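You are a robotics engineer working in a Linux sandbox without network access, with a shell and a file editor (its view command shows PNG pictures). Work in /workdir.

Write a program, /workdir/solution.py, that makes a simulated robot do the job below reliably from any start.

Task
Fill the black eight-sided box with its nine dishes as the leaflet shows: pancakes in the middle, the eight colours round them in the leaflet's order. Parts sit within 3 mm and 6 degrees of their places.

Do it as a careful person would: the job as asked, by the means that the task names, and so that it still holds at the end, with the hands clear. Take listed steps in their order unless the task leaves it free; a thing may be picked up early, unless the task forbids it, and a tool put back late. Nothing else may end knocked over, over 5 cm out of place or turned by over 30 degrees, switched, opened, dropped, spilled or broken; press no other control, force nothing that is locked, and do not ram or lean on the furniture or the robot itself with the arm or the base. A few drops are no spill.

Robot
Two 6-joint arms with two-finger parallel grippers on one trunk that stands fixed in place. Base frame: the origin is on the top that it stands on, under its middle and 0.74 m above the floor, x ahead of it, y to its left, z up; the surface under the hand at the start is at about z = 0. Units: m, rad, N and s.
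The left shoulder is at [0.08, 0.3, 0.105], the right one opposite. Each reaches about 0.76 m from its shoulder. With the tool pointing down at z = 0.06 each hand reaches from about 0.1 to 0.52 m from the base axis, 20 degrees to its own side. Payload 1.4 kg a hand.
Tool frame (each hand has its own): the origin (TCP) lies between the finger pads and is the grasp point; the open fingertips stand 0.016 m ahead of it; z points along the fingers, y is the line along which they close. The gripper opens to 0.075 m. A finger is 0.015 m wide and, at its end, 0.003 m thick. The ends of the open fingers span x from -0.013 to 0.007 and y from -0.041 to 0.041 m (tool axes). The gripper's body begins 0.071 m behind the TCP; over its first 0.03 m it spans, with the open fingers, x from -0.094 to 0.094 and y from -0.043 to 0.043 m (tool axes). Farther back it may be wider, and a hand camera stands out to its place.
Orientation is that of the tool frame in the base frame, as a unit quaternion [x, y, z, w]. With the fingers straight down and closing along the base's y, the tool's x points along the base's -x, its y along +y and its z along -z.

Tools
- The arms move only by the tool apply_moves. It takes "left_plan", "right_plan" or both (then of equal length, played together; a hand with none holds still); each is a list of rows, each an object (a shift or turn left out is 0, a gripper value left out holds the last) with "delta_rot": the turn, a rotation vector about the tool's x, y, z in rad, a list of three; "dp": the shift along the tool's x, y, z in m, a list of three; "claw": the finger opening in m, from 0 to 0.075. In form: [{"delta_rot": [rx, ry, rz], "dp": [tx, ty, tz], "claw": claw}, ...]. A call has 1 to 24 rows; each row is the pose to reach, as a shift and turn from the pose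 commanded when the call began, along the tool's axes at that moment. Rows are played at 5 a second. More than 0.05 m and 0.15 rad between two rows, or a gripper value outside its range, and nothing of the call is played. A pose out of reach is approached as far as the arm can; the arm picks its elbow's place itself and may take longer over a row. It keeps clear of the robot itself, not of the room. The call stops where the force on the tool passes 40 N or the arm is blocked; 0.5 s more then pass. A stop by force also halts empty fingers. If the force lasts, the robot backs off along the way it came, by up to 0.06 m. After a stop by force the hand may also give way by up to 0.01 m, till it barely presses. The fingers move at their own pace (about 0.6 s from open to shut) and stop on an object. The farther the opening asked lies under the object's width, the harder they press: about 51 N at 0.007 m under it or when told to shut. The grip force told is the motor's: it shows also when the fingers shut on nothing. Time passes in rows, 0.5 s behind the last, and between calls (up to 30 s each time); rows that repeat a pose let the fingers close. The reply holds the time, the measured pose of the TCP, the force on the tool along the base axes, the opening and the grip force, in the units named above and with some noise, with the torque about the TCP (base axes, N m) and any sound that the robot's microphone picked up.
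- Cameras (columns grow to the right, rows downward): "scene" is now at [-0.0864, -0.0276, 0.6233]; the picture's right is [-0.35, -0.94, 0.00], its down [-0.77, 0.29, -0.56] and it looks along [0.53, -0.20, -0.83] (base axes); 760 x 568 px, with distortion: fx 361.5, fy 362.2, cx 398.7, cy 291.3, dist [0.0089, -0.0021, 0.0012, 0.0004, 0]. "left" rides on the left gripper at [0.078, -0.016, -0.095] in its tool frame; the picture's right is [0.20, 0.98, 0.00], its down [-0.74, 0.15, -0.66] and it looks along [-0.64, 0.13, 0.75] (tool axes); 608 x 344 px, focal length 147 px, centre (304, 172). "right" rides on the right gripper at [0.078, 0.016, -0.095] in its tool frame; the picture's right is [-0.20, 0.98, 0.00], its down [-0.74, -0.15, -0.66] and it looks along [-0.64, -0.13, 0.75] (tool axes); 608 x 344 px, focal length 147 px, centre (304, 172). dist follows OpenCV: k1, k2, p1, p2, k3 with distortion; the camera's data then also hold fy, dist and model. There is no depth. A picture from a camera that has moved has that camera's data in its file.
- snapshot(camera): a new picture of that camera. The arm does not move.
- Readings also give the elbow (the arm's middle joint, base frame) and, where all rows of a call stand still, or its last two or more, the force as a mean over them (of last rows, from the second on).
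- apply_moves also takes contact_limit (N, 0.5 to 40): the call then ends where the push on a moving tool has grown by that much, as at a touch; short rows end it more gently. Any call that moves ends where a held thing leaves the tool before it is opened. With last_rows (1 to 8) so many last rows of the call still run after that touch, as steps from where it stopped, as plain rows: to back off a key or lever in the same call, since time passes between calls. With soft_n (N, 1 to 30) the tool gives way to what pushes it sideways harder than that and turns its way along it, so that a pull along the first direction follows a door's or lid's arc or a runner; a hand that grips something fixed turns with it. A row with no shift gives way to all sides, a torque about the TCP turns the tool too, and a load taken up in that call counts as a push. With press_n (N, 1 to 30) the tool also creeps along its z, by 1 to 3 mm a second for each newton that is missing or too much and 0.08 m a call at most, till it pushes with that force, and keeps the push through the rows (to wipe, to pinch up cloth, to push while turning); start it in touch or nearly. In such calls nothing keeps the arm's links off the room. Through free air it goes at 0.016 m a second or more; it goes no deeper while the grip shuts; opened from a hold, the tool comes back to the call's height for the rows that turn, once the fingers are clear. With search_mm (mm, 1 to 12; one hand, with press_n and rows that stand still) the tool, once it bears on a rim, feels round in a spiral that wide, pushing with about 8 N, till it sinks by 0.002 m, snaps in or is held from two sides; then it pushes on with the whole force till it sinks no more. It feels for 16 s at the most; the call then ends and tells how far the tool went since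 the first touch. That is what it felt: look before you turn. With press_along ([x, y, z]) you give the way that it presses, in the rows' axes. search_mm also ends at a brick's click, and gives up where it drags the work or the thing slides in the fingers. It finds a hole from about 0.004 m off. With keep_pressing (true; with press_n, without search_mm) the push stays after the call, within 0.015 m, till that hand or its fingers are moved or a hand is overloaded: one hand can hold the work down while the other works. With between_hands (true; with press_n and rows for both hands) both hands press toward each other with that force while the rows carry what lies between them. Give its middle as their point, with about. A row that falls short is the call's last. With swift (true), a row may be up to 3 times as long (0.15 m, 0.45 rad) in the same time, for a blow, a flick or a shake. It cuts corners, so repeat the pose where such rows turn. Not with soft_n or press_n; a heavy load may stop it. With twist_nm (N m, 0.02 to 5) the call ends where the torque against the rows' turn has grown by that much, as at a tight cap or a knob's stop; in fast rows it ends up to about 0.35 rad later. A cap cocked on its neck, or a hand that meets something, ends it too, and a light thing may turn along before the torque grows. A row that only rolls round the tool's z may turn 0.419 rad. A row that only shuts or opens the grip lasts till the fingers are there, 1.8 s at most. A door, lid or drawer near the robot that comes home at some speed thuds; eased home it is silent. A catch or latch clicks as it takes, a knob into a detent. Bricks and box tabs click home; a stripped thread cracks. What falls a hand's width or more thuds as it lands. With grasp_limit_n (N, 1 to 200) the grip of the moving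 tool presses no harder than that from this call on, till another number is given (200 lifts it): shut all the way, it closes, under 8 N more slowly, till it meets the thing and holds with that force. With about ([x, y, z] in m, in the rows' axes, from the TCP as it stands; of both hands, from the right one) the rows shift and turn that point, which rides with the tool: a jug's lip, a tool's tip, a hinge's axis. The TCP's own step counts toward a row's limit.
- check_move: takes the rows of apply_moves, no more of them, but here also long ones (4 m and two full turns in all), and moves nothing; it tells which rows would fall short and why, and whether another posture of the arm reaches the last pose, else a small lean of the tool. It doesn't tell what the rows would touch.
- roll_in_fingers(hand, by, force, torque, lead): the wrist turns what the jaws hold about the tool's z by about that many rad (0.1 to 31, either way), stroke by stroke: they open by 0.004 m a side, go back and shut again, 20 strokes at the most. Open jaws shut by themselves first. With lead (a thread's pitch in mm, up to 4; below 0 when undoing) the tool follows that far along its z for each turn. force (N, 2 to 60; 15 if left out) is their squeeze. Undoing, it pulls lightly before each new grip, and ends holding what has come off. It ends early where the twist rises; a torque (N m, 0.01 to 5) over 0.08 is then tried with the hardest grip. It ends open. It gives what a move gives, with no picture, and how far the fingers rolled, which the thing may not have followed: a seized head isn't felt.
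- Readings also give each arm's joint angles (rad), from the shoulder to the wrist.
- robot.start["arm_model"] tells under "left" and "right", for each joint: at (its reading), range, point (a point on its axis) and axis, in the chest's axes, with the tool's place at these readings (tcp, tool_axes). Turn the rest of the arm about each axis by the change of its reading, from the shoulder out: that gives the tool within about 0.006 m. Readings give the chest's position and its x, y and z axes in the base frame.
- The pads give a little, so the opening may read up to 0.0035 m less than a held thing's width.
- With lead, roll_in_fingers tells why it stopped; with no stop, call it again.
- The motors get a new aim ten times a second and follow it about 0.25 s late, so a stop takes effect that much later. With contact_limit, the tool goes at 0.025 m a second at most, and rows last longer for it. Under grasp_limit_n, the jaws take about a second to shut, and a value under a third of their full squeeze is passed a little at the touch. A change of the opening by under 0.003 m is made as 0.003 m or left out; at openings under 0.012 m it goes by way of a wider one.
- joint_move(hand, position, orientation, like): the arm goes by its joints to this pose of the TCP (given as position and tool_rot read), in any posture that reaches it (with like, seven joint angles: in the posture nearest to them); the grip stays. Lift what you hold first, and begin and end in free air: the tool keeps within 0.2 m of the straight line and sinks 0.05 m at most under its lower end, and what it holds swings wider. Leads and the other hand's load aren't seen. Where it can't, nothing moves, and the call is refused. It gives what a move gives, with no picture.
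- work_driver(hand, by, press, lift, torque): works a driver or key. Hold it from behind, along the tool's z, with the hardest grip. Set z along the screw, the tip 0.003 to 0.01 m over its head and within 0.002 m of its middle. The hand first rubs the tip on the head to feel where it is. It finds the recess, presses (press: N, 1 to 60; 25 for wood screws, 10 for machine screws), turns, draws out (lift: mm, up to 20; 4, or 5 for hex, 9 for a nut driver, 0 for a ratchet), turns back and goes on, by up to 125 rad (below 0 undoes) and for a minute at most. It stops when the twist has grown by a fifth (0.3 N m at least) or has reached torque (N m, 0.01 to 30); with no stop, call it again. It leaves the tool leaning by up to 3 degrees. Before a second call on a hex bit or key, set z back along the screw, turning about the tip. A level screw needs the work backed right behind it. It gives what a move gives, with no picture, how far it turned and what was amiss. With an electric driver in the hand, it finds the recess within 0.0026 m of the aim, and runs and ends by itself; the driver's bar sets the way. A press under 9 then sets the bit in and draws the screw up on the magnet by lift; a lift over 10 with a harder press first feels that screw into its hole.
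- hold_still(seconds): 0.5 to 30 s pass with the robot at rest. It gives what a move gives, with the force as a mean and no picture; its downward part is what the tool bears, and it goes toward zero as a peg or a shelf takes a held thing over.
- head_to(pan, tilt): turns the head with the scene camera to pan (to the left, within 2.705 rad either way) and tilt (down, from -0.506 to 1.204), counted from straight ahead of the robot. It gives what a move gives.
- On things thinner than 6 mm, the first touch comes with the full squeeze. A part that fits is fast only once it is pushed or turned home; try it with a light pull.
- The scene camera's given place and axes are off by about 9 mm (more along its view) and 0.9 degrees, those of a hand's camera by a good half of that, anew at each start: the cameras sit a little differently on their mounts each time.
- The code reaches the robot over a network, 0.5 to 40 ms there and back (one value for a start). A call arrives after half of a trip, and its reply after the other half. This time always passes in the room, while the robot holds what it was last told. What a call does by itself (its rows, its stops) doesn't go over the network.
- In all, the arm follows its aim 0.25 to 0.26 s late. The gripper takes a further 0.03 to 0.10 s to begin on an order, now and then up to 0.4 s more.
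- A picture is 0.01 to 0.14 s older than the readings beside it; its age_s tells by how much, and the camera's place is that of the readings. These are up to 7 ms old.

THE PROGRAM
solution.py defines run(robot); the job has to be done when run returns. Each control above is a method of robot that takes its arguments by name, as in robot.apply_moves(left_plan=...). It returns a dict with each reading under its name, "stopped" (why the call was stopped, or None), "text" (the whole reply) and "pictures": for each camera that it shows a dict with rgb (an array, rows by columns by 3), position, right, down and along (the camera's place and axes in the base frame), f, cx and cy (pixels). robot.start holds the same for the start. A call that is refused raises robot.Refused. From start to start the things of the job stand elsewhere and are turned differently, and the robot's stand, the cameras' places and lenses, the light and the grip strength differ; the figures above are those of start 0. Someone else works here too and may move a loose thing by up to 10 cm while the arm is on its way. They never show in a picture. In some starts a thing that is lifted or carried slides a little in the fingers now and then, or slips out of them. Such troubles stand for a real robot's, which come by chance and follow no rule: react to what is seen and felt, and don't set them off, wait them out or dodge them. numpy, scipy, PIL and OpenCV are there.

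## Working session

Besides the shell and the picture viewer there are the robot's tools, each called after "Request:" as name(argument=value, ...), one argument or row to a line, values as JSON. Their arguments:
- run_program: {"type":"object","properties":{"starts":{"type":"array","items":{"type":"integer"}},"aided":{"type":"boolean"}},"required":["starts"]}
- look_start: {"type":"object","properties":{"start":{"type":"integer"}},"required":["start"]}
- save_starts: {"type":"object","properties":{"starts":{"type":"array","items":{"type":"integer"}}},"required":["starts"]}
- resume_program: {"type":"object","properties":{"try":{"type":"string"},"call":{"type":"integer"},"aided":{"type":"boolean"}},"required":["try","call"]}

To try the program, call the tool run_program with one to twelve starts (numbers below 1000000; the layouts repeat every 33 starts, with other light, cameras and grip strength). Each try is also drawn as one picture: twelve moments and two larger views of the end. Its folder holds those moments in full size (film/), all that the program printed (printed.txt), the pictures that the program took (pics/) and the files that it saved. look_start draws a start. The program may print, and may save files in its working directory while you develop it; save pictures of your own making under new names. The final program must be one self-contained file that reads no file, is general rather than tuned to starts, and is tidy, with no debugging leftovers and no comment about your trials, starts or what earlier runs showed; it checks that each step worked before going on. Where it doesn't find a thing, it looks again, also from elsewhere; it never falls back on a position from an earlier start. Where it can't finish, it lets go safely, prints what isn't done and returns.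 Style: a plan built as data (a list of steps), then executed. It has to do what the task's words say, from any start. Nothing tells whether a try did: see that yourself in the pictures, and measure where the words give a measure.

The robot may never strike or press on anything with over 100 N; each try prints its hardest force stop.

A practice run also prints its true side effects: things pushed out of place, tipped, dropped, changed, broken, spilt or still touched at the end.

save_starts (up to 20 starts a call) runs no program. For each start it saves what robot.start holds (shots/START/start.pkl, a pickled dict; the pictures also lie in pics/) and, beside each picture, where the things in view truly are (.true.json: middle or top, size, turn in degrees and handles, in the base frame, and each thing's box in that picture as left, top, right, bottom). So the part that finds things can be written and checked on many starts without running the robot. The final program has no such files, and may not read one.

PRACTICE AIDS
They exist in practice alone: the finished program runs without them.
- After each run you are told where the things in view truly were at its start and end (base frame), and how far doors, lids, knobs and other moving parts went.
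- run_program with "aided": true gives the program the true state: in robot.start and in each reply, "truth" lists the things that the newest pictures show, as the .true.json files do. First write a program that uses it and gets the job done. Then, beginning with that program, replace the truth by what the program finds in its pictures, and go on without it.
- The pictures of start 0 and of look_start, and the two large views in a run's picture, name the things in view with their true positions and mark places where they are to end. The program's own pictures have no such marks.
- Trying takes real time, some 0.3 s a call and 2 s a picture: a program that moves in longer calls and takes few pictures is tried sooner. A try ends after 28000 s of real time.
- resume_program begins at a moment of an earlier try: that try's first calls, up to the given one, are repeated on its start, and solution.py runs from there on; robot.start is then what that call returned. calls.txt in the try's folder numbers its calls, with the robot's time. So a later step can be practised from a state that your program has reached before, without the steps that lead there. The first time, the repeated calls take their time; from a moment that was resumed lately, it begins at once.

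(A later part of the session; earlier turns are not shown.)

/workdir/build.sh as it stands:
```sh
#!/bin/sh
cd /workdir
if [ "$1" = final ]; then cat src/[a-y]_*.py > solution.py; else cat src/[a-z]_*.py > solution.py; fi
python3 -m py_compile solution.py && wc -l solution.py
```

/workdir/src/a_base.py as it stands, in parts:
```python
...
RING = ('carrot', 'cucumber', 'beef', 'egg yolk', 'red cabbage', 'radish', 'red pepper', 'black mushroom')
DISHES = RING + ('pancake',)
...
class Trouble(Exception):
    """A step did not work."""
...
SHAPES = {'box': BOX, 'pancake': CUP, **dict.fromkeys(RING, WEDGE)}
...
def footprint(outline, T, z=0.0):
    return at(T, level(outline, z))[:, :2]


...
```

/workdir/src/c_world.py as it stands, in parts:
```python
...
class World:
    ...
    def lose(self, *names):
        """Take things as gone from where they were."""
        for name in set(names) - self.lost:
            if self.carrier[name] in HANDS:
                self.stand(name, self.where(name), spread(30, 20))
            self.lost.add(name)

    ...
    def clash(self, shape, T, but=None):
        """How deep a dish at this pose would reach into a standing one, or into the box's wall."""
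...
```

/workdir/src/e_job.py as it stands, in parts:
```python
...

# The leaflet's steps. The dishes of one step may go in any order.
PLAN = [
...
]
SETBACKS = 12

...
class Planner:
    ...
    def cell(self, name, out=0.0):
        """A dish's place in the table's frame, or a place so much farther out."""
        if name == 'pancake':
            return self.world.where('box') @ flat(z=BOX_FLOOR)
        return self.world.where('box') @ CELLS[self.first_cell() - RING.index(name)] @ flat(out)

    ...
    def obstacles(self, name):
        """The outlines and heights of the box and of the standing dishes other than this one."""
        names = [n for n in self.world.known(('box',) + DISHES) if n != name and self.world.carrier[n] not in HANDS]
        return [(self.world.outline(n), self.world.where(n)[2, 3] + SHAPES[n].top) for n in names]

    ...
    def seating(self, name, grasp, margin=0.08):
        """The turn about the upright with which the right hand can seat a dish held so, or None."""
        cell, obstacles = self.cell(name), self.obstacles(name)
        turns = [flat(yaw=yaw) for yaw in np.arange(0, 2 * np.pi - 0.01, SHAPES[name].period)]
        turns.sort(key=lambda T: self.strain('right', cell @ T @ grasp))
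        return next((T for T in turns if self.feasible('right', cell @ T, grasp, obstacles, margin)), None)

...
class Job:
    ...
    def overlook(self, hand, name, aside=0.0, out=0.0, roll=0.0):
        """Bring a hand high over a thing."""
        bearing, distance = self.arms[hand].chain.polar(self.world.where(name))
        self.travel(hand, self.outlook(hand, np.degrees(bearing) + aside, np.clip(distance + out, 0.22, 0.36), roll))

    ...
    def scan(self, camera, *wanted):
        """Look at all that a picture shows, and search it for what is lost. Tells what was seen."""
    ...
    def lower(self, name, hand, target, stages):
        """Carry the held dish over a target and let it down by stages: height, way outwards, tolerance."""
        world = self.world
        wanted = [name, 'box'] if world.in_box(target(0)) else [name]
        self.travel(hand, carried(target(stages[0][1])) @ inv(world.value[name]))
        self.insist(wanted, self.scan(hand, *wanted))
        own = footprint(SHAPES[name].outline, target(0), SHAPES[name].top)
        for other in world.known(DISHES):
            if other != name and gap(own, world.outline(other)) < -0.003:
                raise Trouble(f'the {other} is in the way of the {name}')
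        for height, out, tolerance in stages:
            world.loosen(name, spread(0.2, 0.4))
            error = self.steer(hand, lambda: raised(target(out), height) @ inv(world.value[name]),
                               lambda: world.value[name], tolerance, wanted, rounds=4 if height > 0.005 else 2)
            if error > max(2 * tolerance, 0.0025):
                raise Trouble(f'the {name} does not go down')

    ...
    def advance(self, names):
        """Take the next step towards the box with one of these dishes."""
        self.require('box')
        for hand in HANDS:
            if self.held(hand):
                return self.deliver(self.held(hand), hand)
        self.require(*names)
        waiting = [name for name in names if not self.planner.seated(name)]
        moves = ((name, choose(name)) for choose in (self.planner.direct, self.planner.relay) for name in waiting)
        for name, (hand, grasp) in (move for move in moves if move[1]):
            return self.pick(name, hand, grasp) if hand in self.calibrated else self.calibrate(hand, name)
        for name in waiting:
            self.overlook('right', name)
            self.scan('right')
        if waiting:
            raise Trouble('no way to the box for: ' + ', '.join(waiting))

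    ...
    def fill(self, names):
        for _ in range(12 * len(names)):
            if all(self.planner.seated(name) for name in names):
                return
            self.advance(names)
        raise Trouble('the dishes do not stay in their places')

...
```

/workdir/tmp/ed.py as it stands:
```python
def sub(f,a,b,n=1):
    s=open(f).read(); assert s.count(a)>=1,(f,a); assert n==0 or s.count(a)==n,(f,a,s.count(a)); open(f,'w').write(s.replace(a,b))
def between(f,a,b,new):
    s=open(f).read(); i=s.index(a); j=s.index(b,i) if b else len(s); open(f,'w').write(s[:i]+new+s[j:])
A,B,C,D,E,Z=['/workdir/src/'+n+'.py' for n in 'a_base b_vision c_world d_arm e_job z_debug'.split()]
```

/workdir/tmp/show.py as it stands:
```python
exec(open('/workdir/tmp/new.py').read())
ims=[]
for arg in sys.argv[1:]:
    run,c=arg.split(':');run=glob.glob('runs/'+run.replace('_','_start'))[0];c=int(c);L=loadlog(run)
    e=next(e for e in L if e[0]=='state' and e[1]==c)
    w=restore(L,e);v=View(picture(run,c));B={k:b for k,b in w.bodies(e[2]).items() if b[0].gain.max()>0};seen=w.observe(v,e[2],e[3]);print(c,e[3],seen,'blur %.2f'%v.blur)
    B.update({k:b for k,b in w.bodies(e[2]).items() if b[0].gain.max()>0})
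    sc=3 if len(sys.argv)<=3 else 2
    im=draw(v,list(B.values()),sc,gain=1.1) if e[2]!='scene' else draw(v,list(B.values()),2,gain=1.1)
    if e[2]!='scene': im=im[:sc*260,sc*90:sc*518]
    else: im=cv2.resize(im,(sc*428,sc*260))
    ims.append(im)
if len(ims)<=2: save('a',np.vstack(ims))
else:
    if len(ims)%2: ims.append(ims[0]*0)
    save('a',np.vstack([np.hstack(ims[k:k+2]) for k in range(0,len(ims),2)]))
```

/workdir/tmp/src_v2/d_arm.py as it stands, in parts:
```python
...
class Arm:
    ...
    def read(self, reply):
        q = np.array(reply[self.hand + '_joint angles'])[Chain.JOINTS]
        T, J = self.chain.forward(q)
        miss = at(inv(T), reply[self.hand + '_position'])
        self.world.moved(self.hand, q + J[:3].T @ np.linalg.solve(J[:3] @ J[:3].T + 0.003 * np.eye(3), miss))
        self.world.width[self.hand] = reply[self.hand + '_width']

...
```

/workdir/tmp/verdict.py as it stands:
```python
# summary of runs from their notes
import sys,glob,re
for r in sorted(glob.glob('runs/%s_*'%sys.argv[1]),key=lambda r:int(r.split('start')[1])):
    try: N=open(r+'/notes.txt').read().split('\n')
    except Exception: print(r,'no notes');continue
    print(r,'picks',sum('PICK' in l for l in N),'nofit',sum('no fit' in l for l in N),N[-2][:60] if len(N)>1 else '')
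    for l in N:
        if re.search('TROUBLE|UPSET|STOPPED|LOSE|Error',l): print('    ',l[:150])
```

View /workdir/tmp/a.png

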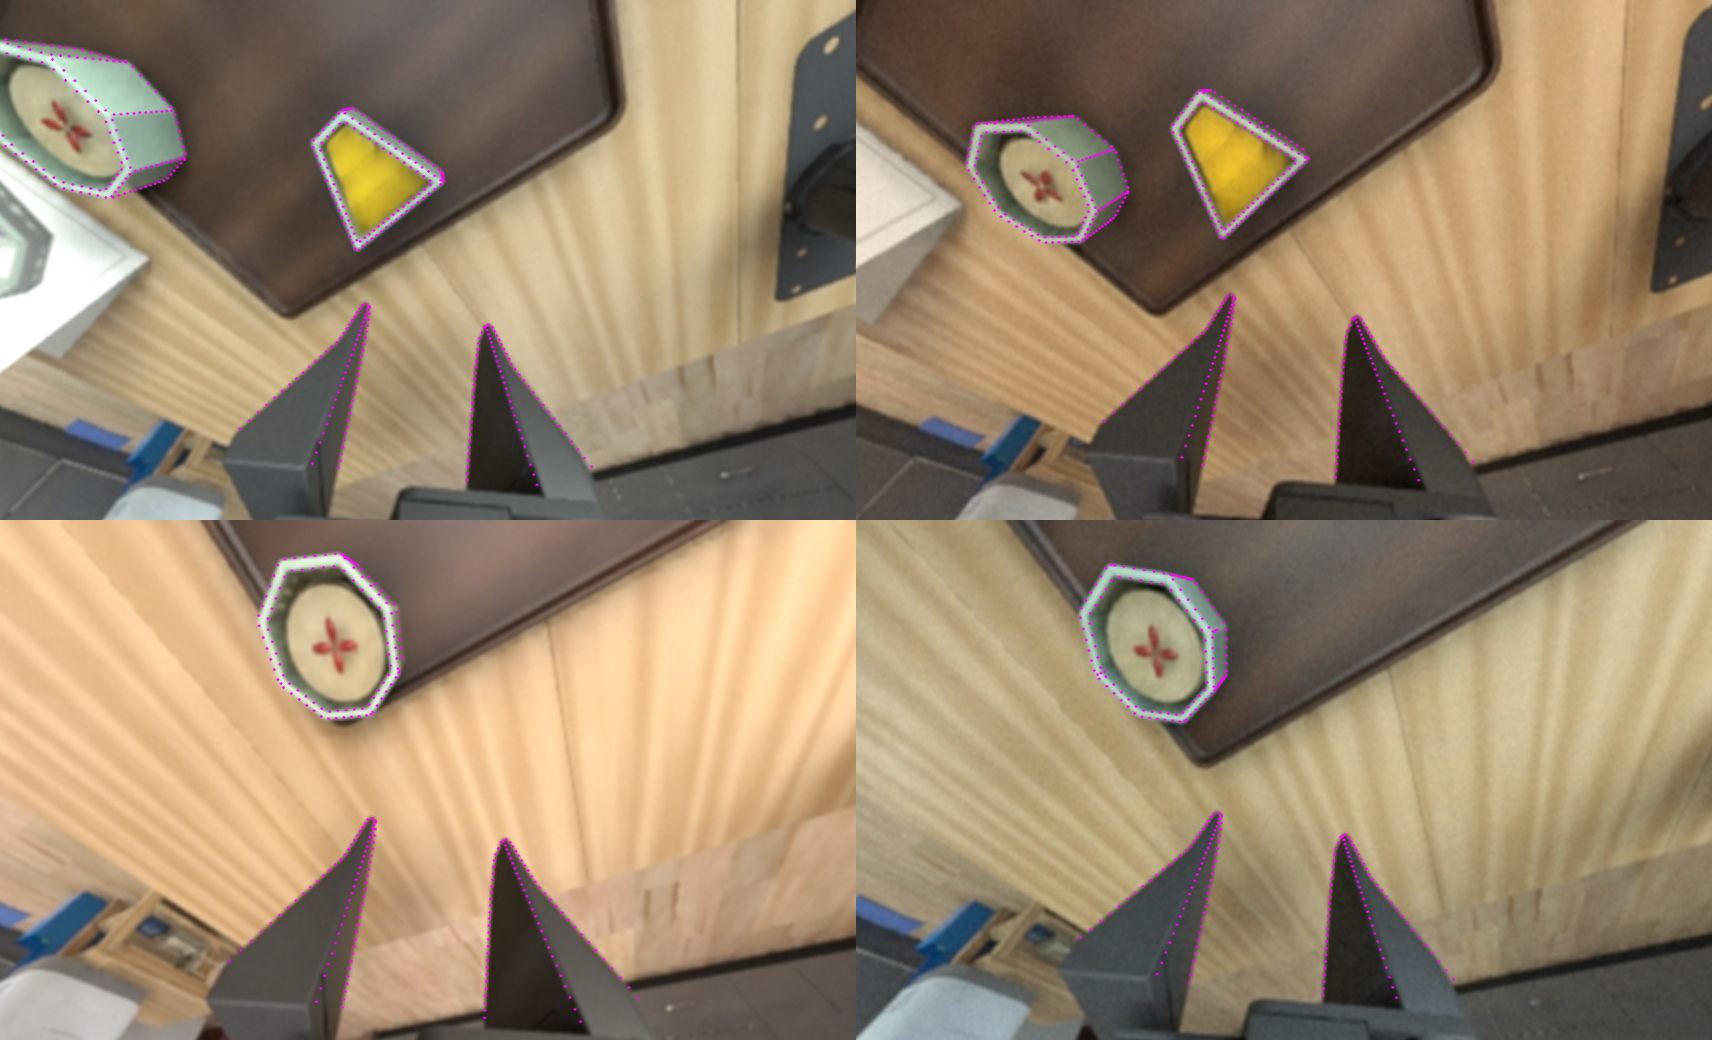

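```bash
cd /workdir && cp -r src tmp/src_v3 && cat > tmp/e1.py <<'EOF'
exec(open('/workdir/tmp/ed.py').read())
between(E,"# The leaflet's steps.","SETBACKS",'''# The leaflet's steps. The dishes of one step may go in any order, and those of earlier steps stay due.
FIRST_FOUR = ('red pepper', 'red cabbage', 'beef', 'carrot')
NEXT_FOUR = ('black mushroom', 'radish', 'egg yolk', 'cucumber')
PLAN = [
    ('survey', DISHES),
    ('fill', FIRST_FOUR),
    ('fill', FIRST_FOUR + NEXT_FOUR),
    ('check', RING),
    ('fill', DISHES),
    ('check', DISHES),
]
''')
sub(E,'''        cell, obstacles = self.cell(name), self.obstacles(name)
        turns =''','''        cell, obstacles = self.cell(name), self.obstacles(name)
        if self.world.clash(SHAPES[name], cell, name) > 0.004:
            return None
        turns =''')
between(E,"        own = footprint(SHAPES[name].outline, target(0)","        for height, out, tolerance in stages",'''        if world.clash(SHAPES[name], target(0)) > 0.004:
            raise Trouble(f'the place for the {name} is taken')
''')
sub(E,'''            self.overlook('right', name)
            self.scan('right')
''','''            self.overlook('right', name)
            self.world.lose(name)
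            self.scan('right')
''')
sub(E,"for _ in range(12 * len(names)):","for _ in range(50):")
EOF
python3 tmp/e1.py && ./build.sh && export OMP_NUM_THREADS=1 && cat tmp/t18.py && (time python3 tmp/t18.py 0 > tmp/o0.txt & python3 tmp/t18.py 1 > tmp/o1.txt; wait) ; cat tmp/o0.txt tmp/o1.txt | cut -c1-200
```

```text
1586 solution.py
exec(open('/workdir/tmp/new.py').read())
TN={'box':'eight-sided lacquer box','left tray':'tray of five dishes','right tray':'tray of four dishes'}
for i in range(int(sys.argv[1]),36,2):
    s=pickle.load(open(f'shots/{i}/start.pkl','rb'));d=allthings(i);t0=time.time()
    w=World(s);w.search(View(s['pictures']['scene']),'scene');line='%2d %.1fs lost %s '%(i,time.time()-t0,[n for n in SHAPES if n in w.lost])
    for n in w.known():
        t=d.get(TN.get(n,n))
        if t:
            T=w.where(n);e=np.hypot(*(T[:2,3]-t['centre'][:2]));a=np.degrees(wrap(yaw_of(T)-np.radians(t['yaw']+90),SHAPES[n].period))
            if e>0.015 or abs(a)>4 or lean_of(T)>0.02: line+=' BAD %s %.0f %.0f %.1f'%(n,e*1e3,a,np.degrees(lean_of(T)))
    print(line)
 0 7.9s lost ['beef', 'red cabbage', 'red pepper'] 
 2 7.5s lost ['carrot', 'beef', 'red cabbage', 'red pepper'] 
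 4 7.2s lost ['carrot', 'beef', 'red cabbage', 'red pepper'] 
 6 7.3s lost ['beef', 'red cabbage', 'red pepper']  BAD carrot 19 -1 0.1
 8 7.2s lost ['carrot', 'beef', 'red cabbage', 'red pepper'] 
10 5.6s lost ['carrot', 'beef', 'red cabbage', 'red pepper']  BAD box 15 0 0.1
12 5.8s lost ['carrot', 'beef', 'red cabbage', 'red pepper']  BAD box 16 -0 0.2
14 5.8s lost ['carrot', 'beef', 'red cabbage', 'red pepper'] 
16 6.0s lost ['carrot', 'beef', 'red cabbage', 'red pepper'] 
18 5.4s lost ['carrot', 'beef', 'red cabbage', 'red pepper'] 
20 5.0s lost ['carrot', 'beef', 'red cabbage', 'red pepper'] 
22 5.6s lost ['carrot', 'beef', 'red cabbage', 'red pepper'] 
24 6.3s lost ['beef', 'red cabbage', 'red pepper'] 
26 6.2s lost ['carrot', 'beef', 'red cabbage', 'red pepper']  BAD box 21 -0 0.2 BAD pancake 20 0 0.0 BAD cucumber 19 -0 0.1 BAD egg yolk 20 -0 0.0 BAD radish 20 0 0.1 BAD black mushroom 19 -0 0.1
28 6.0s lost ['carrot', 'beef', 'red cabbage', 'red pepper'] 
30 8.0s lost ['carrot', 'beef', 'red cabbage', 'red pepper'] 
32 6.6s lost ['carrot', 'beef', 'red cabbage', 'red pepper'] 
34 4.8s lost ['carrot', 'beef', 'red cabbage', 'red pepper'] 
 1 5.5s lost ['carrot', 'beef', 'red cabbage', 'red pepper'] 
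 3 6.1s lost ['beef', 'red cabbage', 'red pepper']  BAD egg yolk 15 0 0.1 BAD radish 15 0 0.1 BAD black mushroom 15 0 0.2
 5 5.8s lost ['carrot', 'beef', 'red cabbage', 'red pepper'] 
 7 5.1s lost ['carrot', 'beef', 'red cabbage', 'red pepper'] 
 9 4.6s lost ['carrot', 'beef', 'red cabbage', 'red pepper']  BAD box 20 -0 0.2 BAD pancake 19 -0 0.1 BAD cucumber 18 -1 0.1 BAD egg yolk 17 -0 0.1 BAD radish 18 -0 0.1 BAD black mushroom 18 -0 0.1
11 6.6s lost ['beef', 'red cabbage', 'red pepper'] 
13 5.9s lost ['carrot', 'beef', 'red cabbage', 'radish', 'red pepper'] 
15 5.0s lost ['carrot', 'beef', 'red cabbage', 'red pepper'] 
17 4.3s lost ['carrot', 'beef', 'red cabbage', 'red pepper']  BAD pancake 16 0 0.0 BAD cucumber 15 0 0.1 BAD egg yolk 16 -0 0.0 BAD radish 15 0 0.1 BAD black mushroom 16 -0 0.1
19 6.0s lost ['beef', 'red cabbage', 'red pepper'] 
21 7.1s lost ['carrot', 'beef', 'red pepper'] 
23 4.7s lost ['beef', 'red cabbage', 'red pepper'] 
25 5.9s lost ['carrot', 'beef', 'red pepper']  BAD pancake 22 2 0.0 BAD egg yolk 21 1 0.0 BAD radish 17 2 0.1 BAD black mushroom 16 2 0.0
27 6.2s lost ['carrot', 'beef', 'red cabbage', 'red pepper'] 
29 6.1s lost ['carrot', 'beef', 'red cabbage', 'red pepper'] 
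31 8.6s lost ['beef', 'red cabbage']  BAD red pepper 18 -2 0.0
33 7.2s lost ['beef', 'red cabbage', 'red pepper'] 
35 5.7s lost ['carrot', 'beef', 'red cabbage', 'red pepper'] 
real	1m55.124s
user	1m52.442s
sys	0m1.023s
```

Request:
run_program(
  starts=[50,51,52,53,55,56,57,58],
  aided=false,
)

```text
start 50: the program ran to its end; ended at 658 s after 381 calls; force stops 0; side effects: none; picture: runs/010_start50/film.png
truly, at the start (base frame, m): eight-sided lacquer box middle [0.28, -0.195, 0.015], turned -83.0 degrees; carrot dish middle [0.322, -0.405, 0.022], turned -79.0 degrees; cucumber dish middle [0.167, -0.004, 0.022], turned 77.0 degrees; beef dish middle [0.177, -0.497, 0.022], turned 177.0 degrees; egg yolk dish middle [0.282, 0.108, 0.022], turned 176.0 degrees; radish dish middle [0.251, -0.008, 0.022], turned -98.0 degrees; red pepper dish middle [0.299, -0.518, 0.022], turned 29.0 degrees; black mushroom dish middle [0.189, 0.086, 0.022], turned 24.0 degrees; pancake dish middle [0.348, -0.028, 0.029], turned -73.0 degrees; platter leaflet middle [0.549, -0.216, 0.133], turned -92.0 degrees; tray of four dishes middle [0.268, -0.454, 0.007], turned -89.0 degrees; tray of five dishes middle [0.254, 0.04, 0.007], turned -93.0 degrees
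truly, at the end (base frame, m): eight-sided lacquer box middle [0.28, -0.195, 0.015], turned -83.0 degrees; carrot dish middle [0.338, -0.189, 0.026], turned -83.0 degrees; cucumber dish middle [0.325, -0.232, 0.026], turned -129.0 degrees; beef dish middle [0.286, -0.253, 0.026], turned -174.0 degrees; egg yolk dish middle [0.243, -0.241, 0.026], turned 142.0 degrees; red cabbage dish middle [0.222, -0.202, 0.026], turned 96.0 degrees; radish dish middle [0.234, -0.159, 0.026], turned 51.0 degrees; red pepper dish middle [0.273, -0.138, 0.026], turned 7.0 degrees; black mushroom dish middle [0.316, -0.15, 0.026], turned -38.0 degrees; pancake dish middle [0.28, -0.195, 0.033], turned 142.0 degrees; tray of four dishes middle [0.268, -0.454, 0.007], turned -89.0 degrees; platter leaflet middle [0.549, -0.216, 0.133], turned -92.0 degrees; tray of five dishes middle [0.254, 0.04, 0.007], turned -93.0 degrees; patchwork cloth middle [0.275, -0.789, 0.025], its own corners [[0.284, -0.803, 0.005], [0.268, -0.901, 0.008], [0.266, -0.769, 0.062], [0.23, -0.703, 0.006]], 15% lying open; flat bamboo basket middle [0.255, -0.795, 0.018], turned -90.0 degrees
{'calls': 381, 'pics': 130, 't': 658.2} real 763 cpu 106 troubles 1

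start 51: the program ran to its end; ended at 649 s after 367 calls; force stops 0; side effects: none; picture: runs/010_start51/film.png
truly, at the start (base frame, m): eight-sided lacquer box middle [0.283, -0.17, 0.015], turned 165.0 degrees; carrot dish middle [0.345, -0.361, 0.022], turned 117.0 degrees; cucumber dish middle [0.235, 0.022, 0.022], turned 80.0 degrees; beef dish middle [0.253, -0.465, 0.022], turned -173.0 degrees; egg yolk dish middle [0.41, 0.011, 0.022], turned 164.0 degrees; red cabbage dish middle [0.235, -0.359, 0.022], turned -46.0 degrees; radish dish middle [0.32, 0.022, 0.022], turned -95.0 degrees; red pepper dish middle [0.408, -0.49, 0.022], turned 74.0 degrees; black mushroom dish middle [0.235, 0.118, 0.022], turned 175.0 degrees; pancake dish middle [0.419, 0.104, 0.029], turned 34.0 degrees; tray of four dishes middle [0.31, -0.42, 0.007], turned -93.0 degrees; platter leaflet middle [0.588, -0.195, 0.133], turned -93.0 degrees; tray of five dishes middle [0.32, 0.07, 0.007], turned -90.0 degrees
truly, at the end (base frame, m): eight-sided lacquer box middle [0.283, -0.17, 0.015], turned 165.0 degrees; carrot dish middle [0.34, -0.185, 0.026], turned -105.0 degrees; cucumber dish middle [0.313, -0.221, 0.026], turned -150.0 degrees; beef dish middle [0.268, -0.226, 0.026], turned 165.0 degrees; egg yolk dish middle [0.233, -0.199, 0.026], turned 120.0 degrees; red cabbage dish middle [0.226, -0.155, 0.026], turned 75.0 degrees; radish dish middle [0.254, -0.119, 0.026], turned 31.0 degrees; red pepper dish middle [0.298, -0.113, 0.026], turned -15.0 degrees; black mushroom dish middle [0.334, -0.141, 0.026], turned -60.0 degrees; pancake dish middle [0.284, -0.17, 0.033], turned -15.0 degrees; tray of four dishes middle [0.31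, -0.42, 0.007], turned -93.0 degrees; tray of five dishes middle [0.32, 0.07, 0.007], turned -90.0 degrees; patchwork cloth middle [0.325, -0.739, 0.025], its own corners [[0.334, -0.753, 0.005], [0.318, -0.851, 0.008], [0.316, -0.719, 0.062], [0.28, -0.653, 0.006]], 15% lying open; platter leaflet middle [0.588, -0.195, 0.133], turned -93.0 degrees; flat bamboo basket middle [0.305, -0.745, 0.018], turned -90.0 degrees
{'calls': 367, 'pics': 131, 't': 648.5} real 786 cpu 106 troubles 1

start 52: the program ran to its end; ended at 722 s after 394 calls; force stops 0; side effects: none; picture: runs/010_start52/film.png
truly, at the start (base frame, m): eight-sided lacquer box middle [0.247, -0.233, 0.015], turned -89.0 degrees; carrot dish middle [0.271, -0.415, 0.022], turned -158.0 degrees; cucumber dish middle [0.175, -0.03, 0.022], turned 82.0 degrees; beef dish middle [0.162, -0.528, 0.022], turned -82.0 degrees; egg yolk dish middle [0.256, 0.069, 0.022], turned 7.0 degrees; red cabbage dish middle [0.165, -0.411, 0.022], turned 93.0 degrees; radish dish middle [0.26, -0.027, 0.022], turned -93.0 degrees; red pepper dish middle [0.325, -0.535, 0.022], turned -41.0 degrees; black mushroom dish middle [0.158, 0.079, 0.022], turned 105.0 degrees; pancake dish middle [0.353, -0.008, 0.029], turned 170.0 degrees; tray of four dishes middle [0.265, -0.466, 0.007], turned -90.0 degrees; patchwork cloth middle [0.275, -0.789, 0.025], its own corners [[0.284, -0.803, 0.005], [0.268, -0.901, 0.008], [0.266, -0.769, 0.062], [0.23, -0.703, 0.006]], 15% lying open; flat bamboo basket middle [0.255, -0.795, 0.018], turned -90.0 degrees; tray of five dishes middle [0.258, 0.021, 0.007], turned -88.0 degrees; platter leaflet middle [0.54, -0.314, 0.133], turned -93.0 degrees
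truly, at the end (base frame, m): eight-sided lacquer box middle [0.247, -0.233, 0.015], turned -89.0 degrees; carrot dish middle [0.306, -0.232, 0.026], turned -89.0 degrees; cucumber dish middle [0.289, -0.274, 0.026], turned -134.0 degrees; beef dish middle [0.248, -0.292, 0.026], turned -179.0 degrees; egg yolk dish middle [0.207, -0.276, 0.026], turned 136.0 degrees; red cabbage dish middle [0.189, -0.235, 0.026], turned 91.0 degrees; radish dish middle [0.205, -0.193, 0.026], turned 46.0 degrees; red pepper dish middle [0.246, -0.175, 0.026], turned 1.0 degrees; black mushroom dish middle [0.287, -0.191, 0.026], turned -43.0 degrees; pancake dish middle [0.247, -0.234, 0.033], turned 46.0 degrees; tray of four dishes middle [0.265, -0.466, 0.007], turned -90.0 degrees; platter leaflet middle [0.54, -0.314, 0.133], turned -93.0 degrees; tray of five dishes middle [0.258, 0.021, 0.007], turned -88.0 degrees; patchwork cloth middle [0.275, -0.789, 0.025], its own corners [[0.284, -0.803, 0.005], [0.268, -0.901, 0.008], [0.266, -0.769, 0.062], [0.23, -0.703, 0.006]], 15% lying open; flat bamboo basket middle [0.255, -0.795, 0.018], turned -90.0 degrees
{'calls': 394, 'pics': 146, 't': 722.4} real 802 cpu 152 troubles 2

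start 53: the program ran to its end; ended at 679 s after 372 calls; force stops 0; side effects: none; picture: runs/010_start53/film.png
truly, at the start (base frame, m): eight-sided lacquer box middle [0.295, -0.17, 0.015], turned -90.0 degrees; carrot dish middle [0.377, -0.358, 0.022], turned -84.0 degrees; cucumber dish middle [0.217, 0.03, 0.022], turned -156.0 degrees; beef dish middle [0.224, -0.463, 0.022], turned 0.0 degrees; egg yolk dish middle [0.314, 0.114, 0.022], turned 6.0 degrees; red cabbage dish middle [0.267, -0.334, 0.022], turned -170.0 degrees; radish dish middle [0.314, 0.018, 0.022], turned -94.0 degrees; red pepper dish middle [0.316, -0.465, 0.022], turned -167.0 degrees; black mushroom dish middle [0.229, 0.113, 0.022], turned 176.0 degrees; pancake dish middle [0.408, 0.028, 0.029], turned -44.0 degrees; tray of four dishes middle [0.319, -0.402, 0.007], turned -94.0 degrees; platter leaflet middle [0.584, -0.151, 0.133], turned -88.0 degrees; tray of five dishes middle [0.314, 0.066, 0.007], turned -89.0 degrees
truly, at the end (base frame, m): eight-sided lacquer box middle [0.295, -0.17, 0.015], turned -90.0 degrees; carrot dish middle [0.353, -0.17, 0.026], turned -90.0 degrees; cucumber dish middle [0.336, -0.211, 0.026], turned -136.0 degrees; beef dish middle [0.295, -0.228, 0.026], turned 180.0 degrees; egg yolk dish middle [0.253, -0.211, 0.026], turned 135.0 degrees; red cabbage dish middle [0.237, -0.17, 0.026], turned 90.0 degrees; radish dish middle [0.254, -0.129, 0.026], turned 45.0 degrees; red pepper dish middle [0.295, -0.112, 0.026], turned 0.0 degrees; black mushroom dish middle [0.336, -0.129, 0.026], turned -45.0 degrees; pancake dish middle [0.295, -0.17, 0.033], turned -44.0 degrees; tray of four dishes middle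 [0.319, -0.402, 0.007], turned -94.0 degrees; tray of five dishes middle [0.314, 0.066, 0.007], turned -89.0 degrees; patchwork cloth middle [0.325, -0.739, 0.025], its own corners [[0.334, -0.753, 0.005], [0.318, -0.851, 0.008], [0.316, -0.719, 0.062], [0.28, -0.653, 0.006]], 15% lying open; flat bamboo basket middle [0.305, -0.745, 0.018], turned -90.0 degrees; platter leaflet middle [0.584, -0.151, 0.133], turned -88.0 degrees
{'calls': 372, 'pics': 128, 't': 678.9} real 763 cpu 105 troubles 1

start 55: the program ran to its end; ended at 771 s after 453 calls; force stops 0; side effects: none; picture: runs/010_start55/film.png
truly, at the start (base frame, m): eight-sided lacquer box middle [0.294, -0.17, 0.015], turned -88.0 degrees; carrot dish middle [0.379, -0.379, 0.022], turned -82.0 degrees; cucumber dish middle [0.203, 0.032, 0.022], turned -169.0 degrees; beef dish middle [0.307, -0.468, 0.022], turned -74.0 degrees; egg yolk dish middle [0.321, 0.114, 0.022], turned 0.0 degrees; red cabbage dish middle [0.231, -0.346, 0.022], turned 120.0 degrees; radish dish middle [0.312, 0.018, 0.022], turned -100.0 degrees; red pepper dish middle [0.419, -0.475, 0.022], turned 39.0 degrees; black mushroom dish middle [0.236, 0.122, 0.022], turned 170.0 degrees; pancake dish middle [0.396, -0.007, 0.029], turned -135.0 degrees; tray of four dishes middle [0.322, -0.424, 0.007], turned -92.0 degrees; platter leaflet middle [0.601, -0.15, 0.133], turned -91.0 degrees; tray of five dishes middle [0.317, 0.066, 0.007], turned -95.0 degrees
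truly, at the end (base frame, m): eight-sided lacquer box middle [0.295, -0.17, 0.015], turned -88.0 degrees; carrot dish middle [0.354, -0.167, 0.026], turned -87.0 degrees; cucumber dish middle [0.338, -0.21, 0.026], turned -132.0 degrees; beef dish middle [0.297, -0.228, 0.026], turned -178.0 degrees; egg yolk dish middle [0.256, -0.213, 0.026], turned 137.0 degrees; red cabbage dish middle [0.237, -0.173, 0.026], turned 92.0 degrees; radish dish middle [0.252, -0.131, 0.026], turned 48.0 degrees; red pepper dish middle [0.292, -0.111, 0.026], turned 2.0 degrees; black mushroom dish middle [0.334, -0.127, 0.026], turned -43.0 degrees; pancake dish middle [0.295, -0.169, 0.033], turned -132.0 degrees; tray of four dishes middle [0.322, -0.424, 0.007], turned -92.0 degrees; tray of five dishes middle [0.316, 0.066, 0.007], turned -95.0 degrees; patchwork cloth middle [0.325, -0.739, 0.025], its own corners [[0.334, -0.753, 0.005], [0.318, -0.851, 0.008], [0.316, -0.719, 0.062], [0.28, -0.653, 0.006]], 15% lying open; flat bamboo basket middle [0.305, -0.745, 0.018], turned -90.0 degrees; platter leaflet middle [0.601, -0.15, 0.133], turned -91.0 degrees
{'calls': 453, 'pics': 156, 't': 771.1} real 844 cpu 133 troubles 2

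start 56: the program ran to its end; ended at 806 s after 450 calls; force stops 0; side effects: none; picture: runs/010_start56/film.png
truly, at the start (base frame, m): eight-sided lacquer box middle [0.29, -0.228, 0.015], turned -91.0 degrees; carrot dish middle [0.378, -0.438, 0.022], turned -83.0 degrees; cucumber dish middle [0.223, 0.008, 0.022], turned 74.0 degrees; beef dish middle [0.263, -0.528, 0.022], turned -173.0 degrees; egg yolk dish middle [0.318, 0.094, 0.022], turned -1.0 degrees; red cabbage dish middle [0.238, -0.434, 0.022], turned 124.0 degrees; radish dish middle [0.333, -0.007, 0.022], turned -116.0 degrees; red pepper dish middle [0.373, -0.534, 0.022], turned -8.0 degrees; black mushroom dish middle [0.233, 0.104, 0.022], turned 169.0 degrees; pancake dish middle [0.407, 0.092, 0.029], turned -172.0 degrees; tray of four dishes middle [0.32, -0.483, 0.007], turned -93.0 degrees; tray of five dishes middle [0.312, 0.047, 0.007], turned -96.0 degrees; patchwork cloth middle [0.325, -0.789, 0.025], its own corners [[0.334, -0.803, 0.005], [0.318, -0.901, 0.008], [0.316, -0.769, 0.062], [0.28, -0.703, 0.006]], 15% lying open; flat bamboo basket middle [0.305, -0.795, 0.018], turned -90.0 degrees; platter leaflet middle [0.604, -0.23, 0.133], turned -90.0 degrees
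truly, at the end (base frame, m): eight-sided lacquer box middle [0.29, -0.228, 0.015], turned -91.0 degrees; carrot dish middle [0.349, -0.229, 0.026], turned -91.0 degrees; cucumber dish middle [0.33, -0.27, 0.026], turned -136.0 degrees; beef dish middle [0.289, -0.287, 0.026], turned 180.0 degrees; egg yolk dish middle [0.248, -0.269, 0.026], turned 135.0 degrees; red cabbage dish middle [0.232, -0.228, 0.026], turned 89.0 degrees; radish dish middle [0.249, -0.187, 0.026], turned 44.0 degrees; red pepper dish middle [0.29, -0.17, 0.026], turned -1.0 degrees; black mushroom dish middle [0.332, -0.188, 0.026], turned -45.0 degrees; pancake dish middle [0.29, -0.228, 0.033], turned 134.0 degrees; tray of four dishes middle [0.32, -0.483, 0.007], turned -93.0 degrees; tray of five dishes middle [0.312, 0.047, 0.007], turned -96.0 degrees; platter leaflet middle [0.604, -0.23, 0.133], turned -90.0 degrees; patchwork cloth middle [0.325, -0.789, 0.025], its own corners [[0.334, -0.803, 0.005], [0.318, -0.901, 0.008], [0.316, -0.769, 0.062], [0.28, -0.703, 0.006]], 15% lying open; flat bamboo basket middle [0.305, -0.795, 0.018], turned -90.0 degrees
{'calls': 450, 'pics': 155, 't': 806.5} real 869 cpu 139 troubles 1

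start 57: the program ran to its end; ended at 680 s after 374 calls; force stops 0; side effects: none; picture: runs/010_start57/film.png
truly, at the start (base frame, m): eight-sided lacquer box middle [0.245, -0.22, 0.015], turned -90.0 degrees; carrot dish middle [0.298, -0.414, 0.022], turned -160.0 degrees; cucumber dish middle [0.169, -0.037, 0.022], turned 79.0 degrees; beef dish middle [0.215, -0.52, 0.022], turned -170.0 degrees; egg yolk dish middle [0.255, 0.057, 0.022], turned 4.0 degrees; red cabbage dish middle [0.173, -0.408, 0.022], turned -110.0 degrees; radish dish middle [0.253, -0.038, 0.022], turned -96.0 degrees; red pepper dish middle [0.325, -0.52, 0.022], turned -5.0 degrees; black mushroom dish middle [0.17, 0.059, 0.022], turned 174.0 degrees; pancake dish middle [0.344, -0.046, 0.029], turned 35.0 degrees; tray of four dishes middle [0.27, -0.472, 0.007], turned -90.0 degrees; patchwork cloth middle [0.275, -0.789, 0.025], its own corners [[0.284, -0.803, 0.005], [0.268, -0.901, 0.008], [0.266, -0.769, 0.062], [0.23, -0.703, 0.006]], 15% lying open; flat bamboo basket middle [0.255, -0.795, 0.018], turned -90.0 degrees; tray of five dishes middle [0.254, 0.01, 0.007], turned -91.0 degrees; platter leaflet middle [0.552, -0.251, 0.133], turned -90.0 degrees
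truly, at the end (base frame, m): eight-sided lacquer box middle [0.245, -0.22, 0.015], turned -90.0 degrees; carrot dish middle [0.303, -0.22, 0.026], turned -90.0 degrees; cucumber dish middle [0.286, -0.261, 0.026], turned -136.0 degrees; beef dish middle [0.245, -0.278, 0.026], turned 180.0 degrees; egg yolk dish middle [0.203, -0.262, 0.026], turned 136.0 degrees; red cabbage dish middle [0.186, -0.219, 0.026], turned 90.0 degrees; radish dish middle [0.203, -0.179, 0.026], turned 44.0 degrees; red pepper dish middle [0.245, -0.162, 0.026], turned 0.0 degrees; black mushroom dish middle [0.286, -0.179, 0.026], turned -46.0 degrees; pancake dish middle [0.245, -0.22, 0.033], turned 90.0 degrees; tray of four dishes middle [0.27, -0.472, 0.007], turned -90.0 degrees; platter leaflet middle [0.552, -0.251, 0.133], turned -90.0 degrees; tray of five dishes middle [0.254, 0.01, 0.007], turned -91.0 degrees; patchwork cloth middle [0.275, -0.789, 0.025], its own corners [[0.284, -0.803, 0.005], [0.268, -0.901, 0.008], [0.266, -0.769, 0.062], [0.23, -0.703, 0.006]], 15% lying open; flat bamboo basket middle [0.255, -0.795, 0.018], turned -90.0 degrees
{'calls': 374, 'pics': 133, 't': 679.6} real 815 cpu 138 troubles 2

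start 58: the program ran to its end; ended at 630 s after 360 calls; force stops 0; side effects: none; picture: runs/010_start58/film.png
truly, at the start (base frame, m): eight-sided lacquer box middle [0.29, -0.16, 0.015], turned -93.0 degrees; carrot dish middle [0.391, -0.322, 0.022], turned 117.0 degrees; cucumber dish middle [0.214, 0.012, 0.022], turned -82.0 degrees; beef dish middle [0.246, -0.47, 0.022], turned -141.0 degrees; egg yolk dish middle [0.411, 0.027, 0.022], turned -133.0 degrees; red cabbage dish middle [0.239, -0.373, 0.022], turned -175.0 degrees; radish dish middle [0.311, 0.031, 0.022], turned 139.0 degrees; red pepper dish middle [0.399, -0.458, 0.022], turned 36.0 degrees; black mushroom dish middle [0.23, 0.118, 0.022], turned 177.0 degrees; pancake dish middle [0.422, 0.126, 0.029], turned -90.0 degrees; tray of four dishes middle [0.319, -0.407, 0.007], turned -86.0 degrees; tray of five dishes middle [0.317, 0.073, 0.007], turned -88.0 degrees; patchwork cloth middle [0.325, -0.739, 0.025], its own corners [[0.334, -0.753, 0.005], [0.318, -0.851, 0.008], [0.316, -0.719, 0.062], [0.28, -0.653, 0.006]], 15% lying open; flat bamboo basket middle [0.305, -0.745, 0.018], turned -90.0 degrees; platter leaflet middle [0.602, -0.254, 0.133], turned -90.0 degrees
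truly, at the end (base frame, m): eight-sided lacquer box middle [0.29, -0.161, 0.015], turned -93.0 degrees; carrot dish middle [0.348, -0.164, 0.026], turned -93.0 degrees; cucumber dish middle [0.329, -0.205, 0.026], turned -138.0 degrees; beef dish middle [0.287, -0.219, 0.026], turned 177.0 degrees; egg yolk dish middle [0.247, -0.199, 0.026], turned 132.0 degrees; red cabbage dish middle [0.232, -0.158, 0.026], turned 87.0 degrees; radish dish middle [0.25, -0.117, 0.026], turned 42.0 degrees; red pepper dish middle [0.293, -0.103, 0.026], turned -3.0 degrees; black mushroom dish middle [0.333, -0.122, 0.026], turned -47.0 degrees; pancake dish middle [0.289, -0.16, 0.033], turned -93.0 degrees; tray of four dishes middle [0.319, -0.407, 0.007], turned -86.0 degrees; tray of five dishes middle [0.317, 0.073, 0.007], turned -88.0 degrees; platter leaflet middle [0.602, -0.254, 0.133], turned -90.0 degrees; patchwork cloth middle [0.325, -0.739, 0.025], its own corners [[0.334, -0.753, 0.005], [0.318, -0.851, 0.008], [0.316, -0.719, 0.062], [0.28, -0.653, 0.006]], 15% lying open; flat bamboo basket middle [0.305, -0.745, 0.018], turned -90.0 degrees
{'calls': 360, 'pics': 123, 't': 629.7} real 757 cpu 103 troubles 1
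```

```bash
cd /workdir && ls runs/010_start51 && python3 tmp/verdict.py 010 | cut -c1-170
```

```text
calls.txt
film
film.png
log.pkl
notes.txt
pics
printed.txt
solution.py
runs/010_start50 picks 13 nofit 9 [379 652s] search right still lost []
     [17 44s]   LOSE ('red pepper',)
     [17 44s] TROUBLE the red pepper has moved
     [108 196s]   UPSET carrot right q 0.71 chi 38 [ 0.61  1.18 -5.02 -0.13 -0.78  0.27]
     [149 258s]   UPSET black mushroom right q 0.71 chi 155 [-0.22 -0.39 -4.52 -0.57  0.17 -0.1 ]
     [178 304s]   UPSET radish right q 0.73 chi 228 [ 0.7   0.21 -5.26  0.54 -1.15 -0.21]
     [206 348s]   UPSET radish right q 0.64 chi 509 [ 0.9   1.33 -7.35  1.31 -1.18  0.56]
     [225 378s]   UPSET cucumber table q 0.59 chi 122 [ 6.78 -1.93  1.11 -2.19 -2.85  0.64]
     [225 378s]   UPSET box table q 0.47 chi 46 [-5.64  8.43 -4.37  0.23  1.47  0.41]
     [231 395s]   UPSET pancake table q 0.74 chi 42 [-1.3   1.48 -9.04  3.7   0.4  -0.26]
     [233 400s]   UPSET red cabbage box q 0.69 chi 82 [ 1.33  2.23 -4.93 -0.9  -0.76 -0.52]
     [235 404s]   UPSET black mushroom box q 0.67 chi 34 [-3.09 -2.59 -3.44  1.73  0.5  -1.11]
     [366 635s]   UPSET pancake right q 0.67 chi 767 [-0.13  0.43 -9.87  0.85  0.44 -0.58]
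runs/010_start51 picks 13 nofit 2 [365 643s] search right still lost []
     [1 0s]   UPSET egg yolk table q 0.56 chi 35 [-0.04  0.46 12.29  3.91  0.92  0.23]
     [57 108s]   UPSET egg yolk table q 0.63 chi 96 [-1.78 -2.91 -3.78 -3.96 -1.11  2.73]
     [106 182s]   LOSE ('red pepper',)
     [106 182s] TROUBLE the red pepper faces another way
     [254 446s]   UPSET red pepper box q 0.47 chi 34 [-1.38 -5.48 -3.14 -2.37  1.87  0.05]
runs/010_start52 picks 14 nofit 10 [393 717s] search right still lost []
     [59 146s]   LOSE ('red cabbage',)
     [59 146s]   LOSE ('red cabbage',)
     [59 146s] TROUBLE lost sight of: red cabbage
     [342 630s]   UPSET egg yolk box q 0.61 chi 113 [ 1.87  4.08  3.13  7.07 -3.13  0.51]
     [347 641s]   LOSE ('egg yolk',)
     [347 641s] TROUBLE the egg yolk faces another way
runs/010_start53 picks 14 nofit 2 [371 672s] search right still lost []
     [18 49s]   LOSE ('carrot',)
     [18 49s] TROUBLE the carrot has moved
runs/010_start55 picks 14 nofit 6 [451 762s] search right still lost []
     [89 157s]   LOSE ('carrot',)
     [89 157s]   LOSE ('carrot',)
     [89 157s] TROUBLE lost sight of: carrot
     [419 700s]   UPSET red cabbage box q 0.62 chi 82 [-2.25 -3.27  0.48 -0.64  0.12 -0.18]
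     [433 731s]   UPSET egg yolk box q 0.63 chi 31 [-2.14  4.03 -1.75  5.68  2.59 -0.6 ]
     [448 756s]   LOSE ('egg yolk',)
     [449 756s] TROUBLE no way to the box for: egg yolk
runs/010_start56 picks 14 nofit 4 [448 801s] search right still lost []
     [131 266s]   UPSET carrot right q 0.68 chi 346 [-0.53 -0.35 -7.21  0.22  0.73 -0.18]
     [251 466s]   UPSET black mushroom box q 0.44 chi 49 [ 1.07 -2.32 -1.37  2.14  0.67 -1.25]
     [303 559s]   UPSET egg yolk right q 0.68 chi 76 [-0.9   0.33 -2.98  0.9   1.65 -0.56]
     [432 774s]   UPSET radish box q 0.62 chi 51 [-1.46  2.27 -0.79 -2.56  2.21 -0.5 ]
     [445 795s]   LOSE ('radish',)
     [446 795s] TROUBLE no way to the box for: radish
runs/010_start57 picks 11 nofit 4 [373 674s] search right still lost []
     [71 149s] TROUBLE the red pepper does not go down
     [271 480s]   UPSET red pepper box q 0.48 chi 36 [ 3.93  4.67  1.11  0.28 -0.3  -0.28]
     [273 482s]   UPSET red pepper box q 0.71 chi 30 [-0.03 -2.58  0.19 -0.06  0.04  0.08]
     [370 668s]   LOSE ('radish',)
     [371 668s] TROUBLE no way to the box for: radish
runs/010_start58 picks 12 nofit 3 [358 622s] search right still lost []
     [54 111s]   UPSET beef right q 0.76 chi 227 [ 0.2  -0.08 -5.26  0.25 -0.06 -0.38]
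     [113 203s]   UPSET red cabbage right q 0.75 chi 175 [-0.04 -0.16 -4.56 -0.73 -0.22 -0.25]
     [225 392s] STOPPED stopped in row 8 (right hand): the held thing left the tool; the commanded pose is now the measured one | t: 392.1
     [225 392s] TROUBLE the right arm stopped: stopped in row 8 (right hand): the held thing left the tool; the commanded pose is now the measured one
     [227 394s]   LOSE ('egg yolk',)
     [244 425s]   UPSET egg yolk right q 0.67 chi 111 [-0.12  0.54 -3.44  2.47  0.04  0.22]
     [269 467s]   UPSET red pepper box q 0.55 chi 36 [-1.44 -7.48 -6.09 -4.79  2.16  0.1 ]
     [276 479s]   UPSET red pepper box q 0.71 chi 45 [ 1.5   5.    4.9   3.35 -2.2  -0.33]
```

View /workdir/runs/010_start51/film.png

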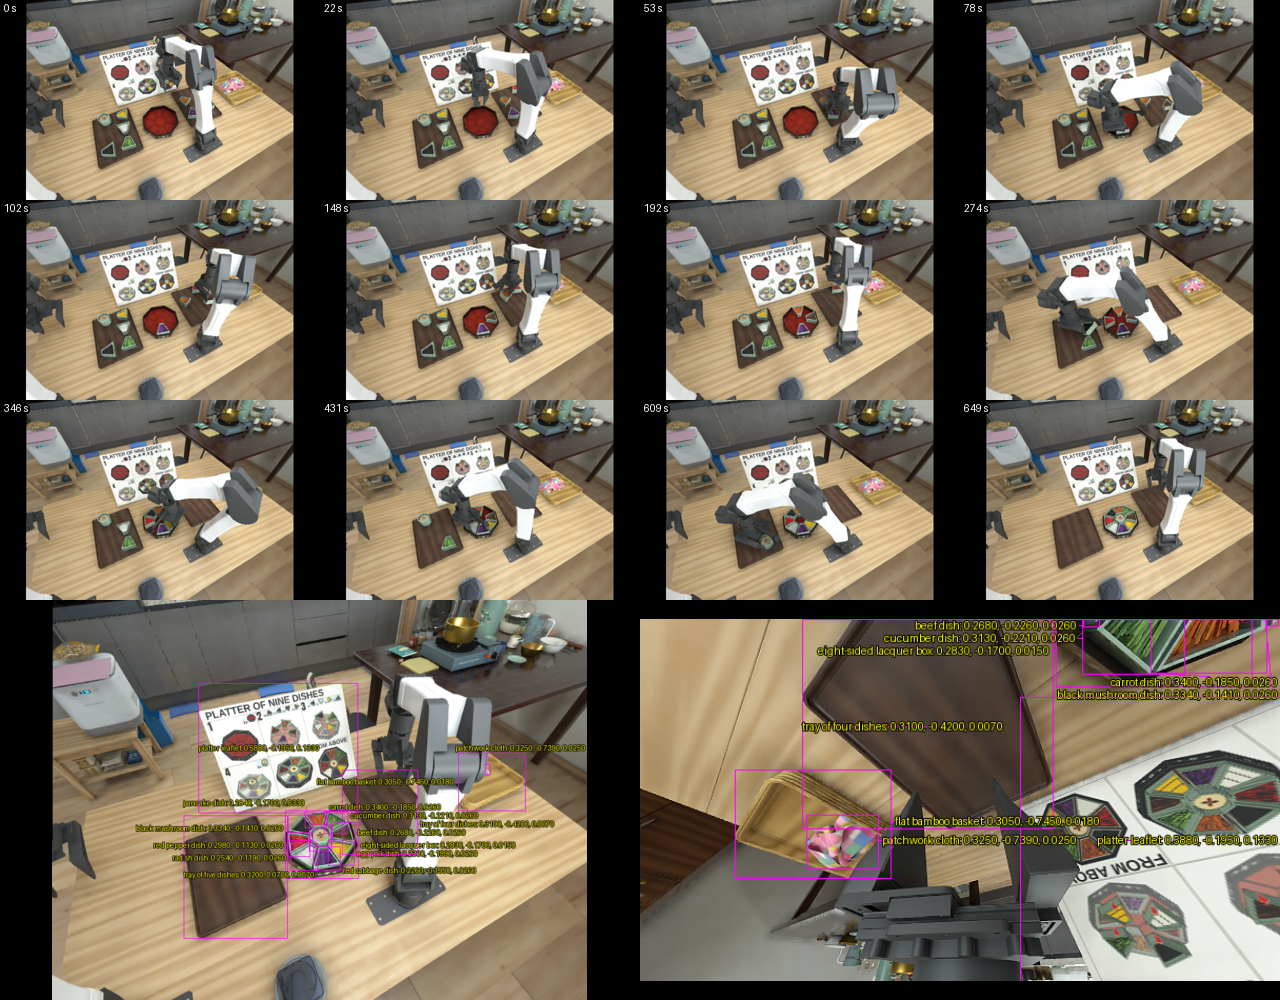

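```bash
cd /workdir && export OMP_NUM_THREADS=1 && python3 tmp/show.py 010_52:342 010_55:419 010_55:433 010_56:432 010_58:269 010_51:254; for r in 52:338 55:415 56:428 57:362; do echo == $r; awk -F'[][ ]' -v n=${r#*:} '$2>=n && $2<n+36' runs/010_start${r%:*}/notes.txt | cut -c1-130 | grep -v 'steer\|grip'; done
```

```text
342 ('cucumber', 'box') {'box', 'egg yolk', 'cucumber', 'beef', 'red cabbage'} blur 0.67
419 ('egg yolk',) {'box', 'egg yolk', 'radish', 'red pepper', 'red cabbage'} blur 0.98
433 ('pancake', 'box') {'box', 'egg yolk', 'red cabbage', 'pancake'} blur 1.00
432 ('pancake', 'box') {'box', 'red cabbage', 'radish', 'pancake'} blur 0.96
269 ('cucumber',) {'box', 'cucumber', 'red pepper', 'pancake'} blur 0.83
254 ('cucumber',) {'box', 'cucumber', 'red pepper'} blur 0.77
== 52:338
[342 630s]   no fit right egg yolk ['0.43'] 709
[342 630s]   UPSET egg yolk box q 0.61 chi 113 [ 1.87  4.08  3.13  7.07 -3.13  0.51]
[345 636s] RELEASED cucumber box [0.7  0.1  0.45] True
[345 636s] PICK egg yolk right lean 0 at [ 207.37 -282.08   12.99]
[347 641s]   no fit right box ['0.43'] 285
[347 641s] search right still lost []
[347 641s]   LOSE ('egg yolk',)
[347 641s] TROUBLE the egg yolk faces another way
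[348 641s]   no fit right box ['0.32'] 288
[348 641s] search right still lost []
[350 651s] search right still lost []
[350 651s] PICK pancake right lean 0 at [353.82  -9.07   4.27]
[353 661s] search right still lost []
== 55:415
[419 700s]   UPSET red cabbage box q 0.62 chi 82 [-2.25 -3.27  0.48 -0.64  0.12 -0.18]
[419 700s] RELEASED egg yolk box [0.36 0.15 0.19] True
[421 705s] search right still lost []
[421 705s] PICK pancake right lean 8 at [390.9   -0.01   4.64]
[423 713s] search right still lost []
[425 716s]   no fit right black mushroom ['0.32'] 275
[430 724s] LOWER pancake True [ 289.22 -163.71] in hand [0.31 2.25 1.01] lean 7.3
[433 731s]   UPSET egg yolk box q 0.63 chi 31 [-2.14  4.03 -1.75  5.68  2.59 -0.6 ]
[433 731s] search right still lost []
[447 752s] RELEASED pancake box [0.38 0.09 0.42] True
[448 756s]   LOSE ('egg yolk',)
[449 756s] search right still lost []
[449 756s] TROUBLE no way to the box for: egg yolk
== 56:428
[429 767s] LOWER pancake True [ 292.92 -231.72] in hand [-0.73  1.16  0.69] lean 0.4
[432 774s]   UPSET radish box q 0.62 chi 51 [-1.46  2.27 -0.79 -2.56  2.21 -0.5 ]
[432 774s] search right still lost []
[444 792s] RELEASED pancake box [0.41 0.62 0.08] True
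[445 795s]   LOSE ('radish',)
[446 795s] search right still lost []
[446 795s] TROUBLE no way to the box for: radish
[448 801s] search right still lost []
== 57:362
[367 660s] RELEASED pancake box [0.48 0.53 0.45] True
[369 663s] search right still lost []
[370 668s]   LOSE ('radish',)
[371 668s] search right still lost []
[371 668s] TROUBLE no way to the box for: radish
[373 674s] search right still lost []
```

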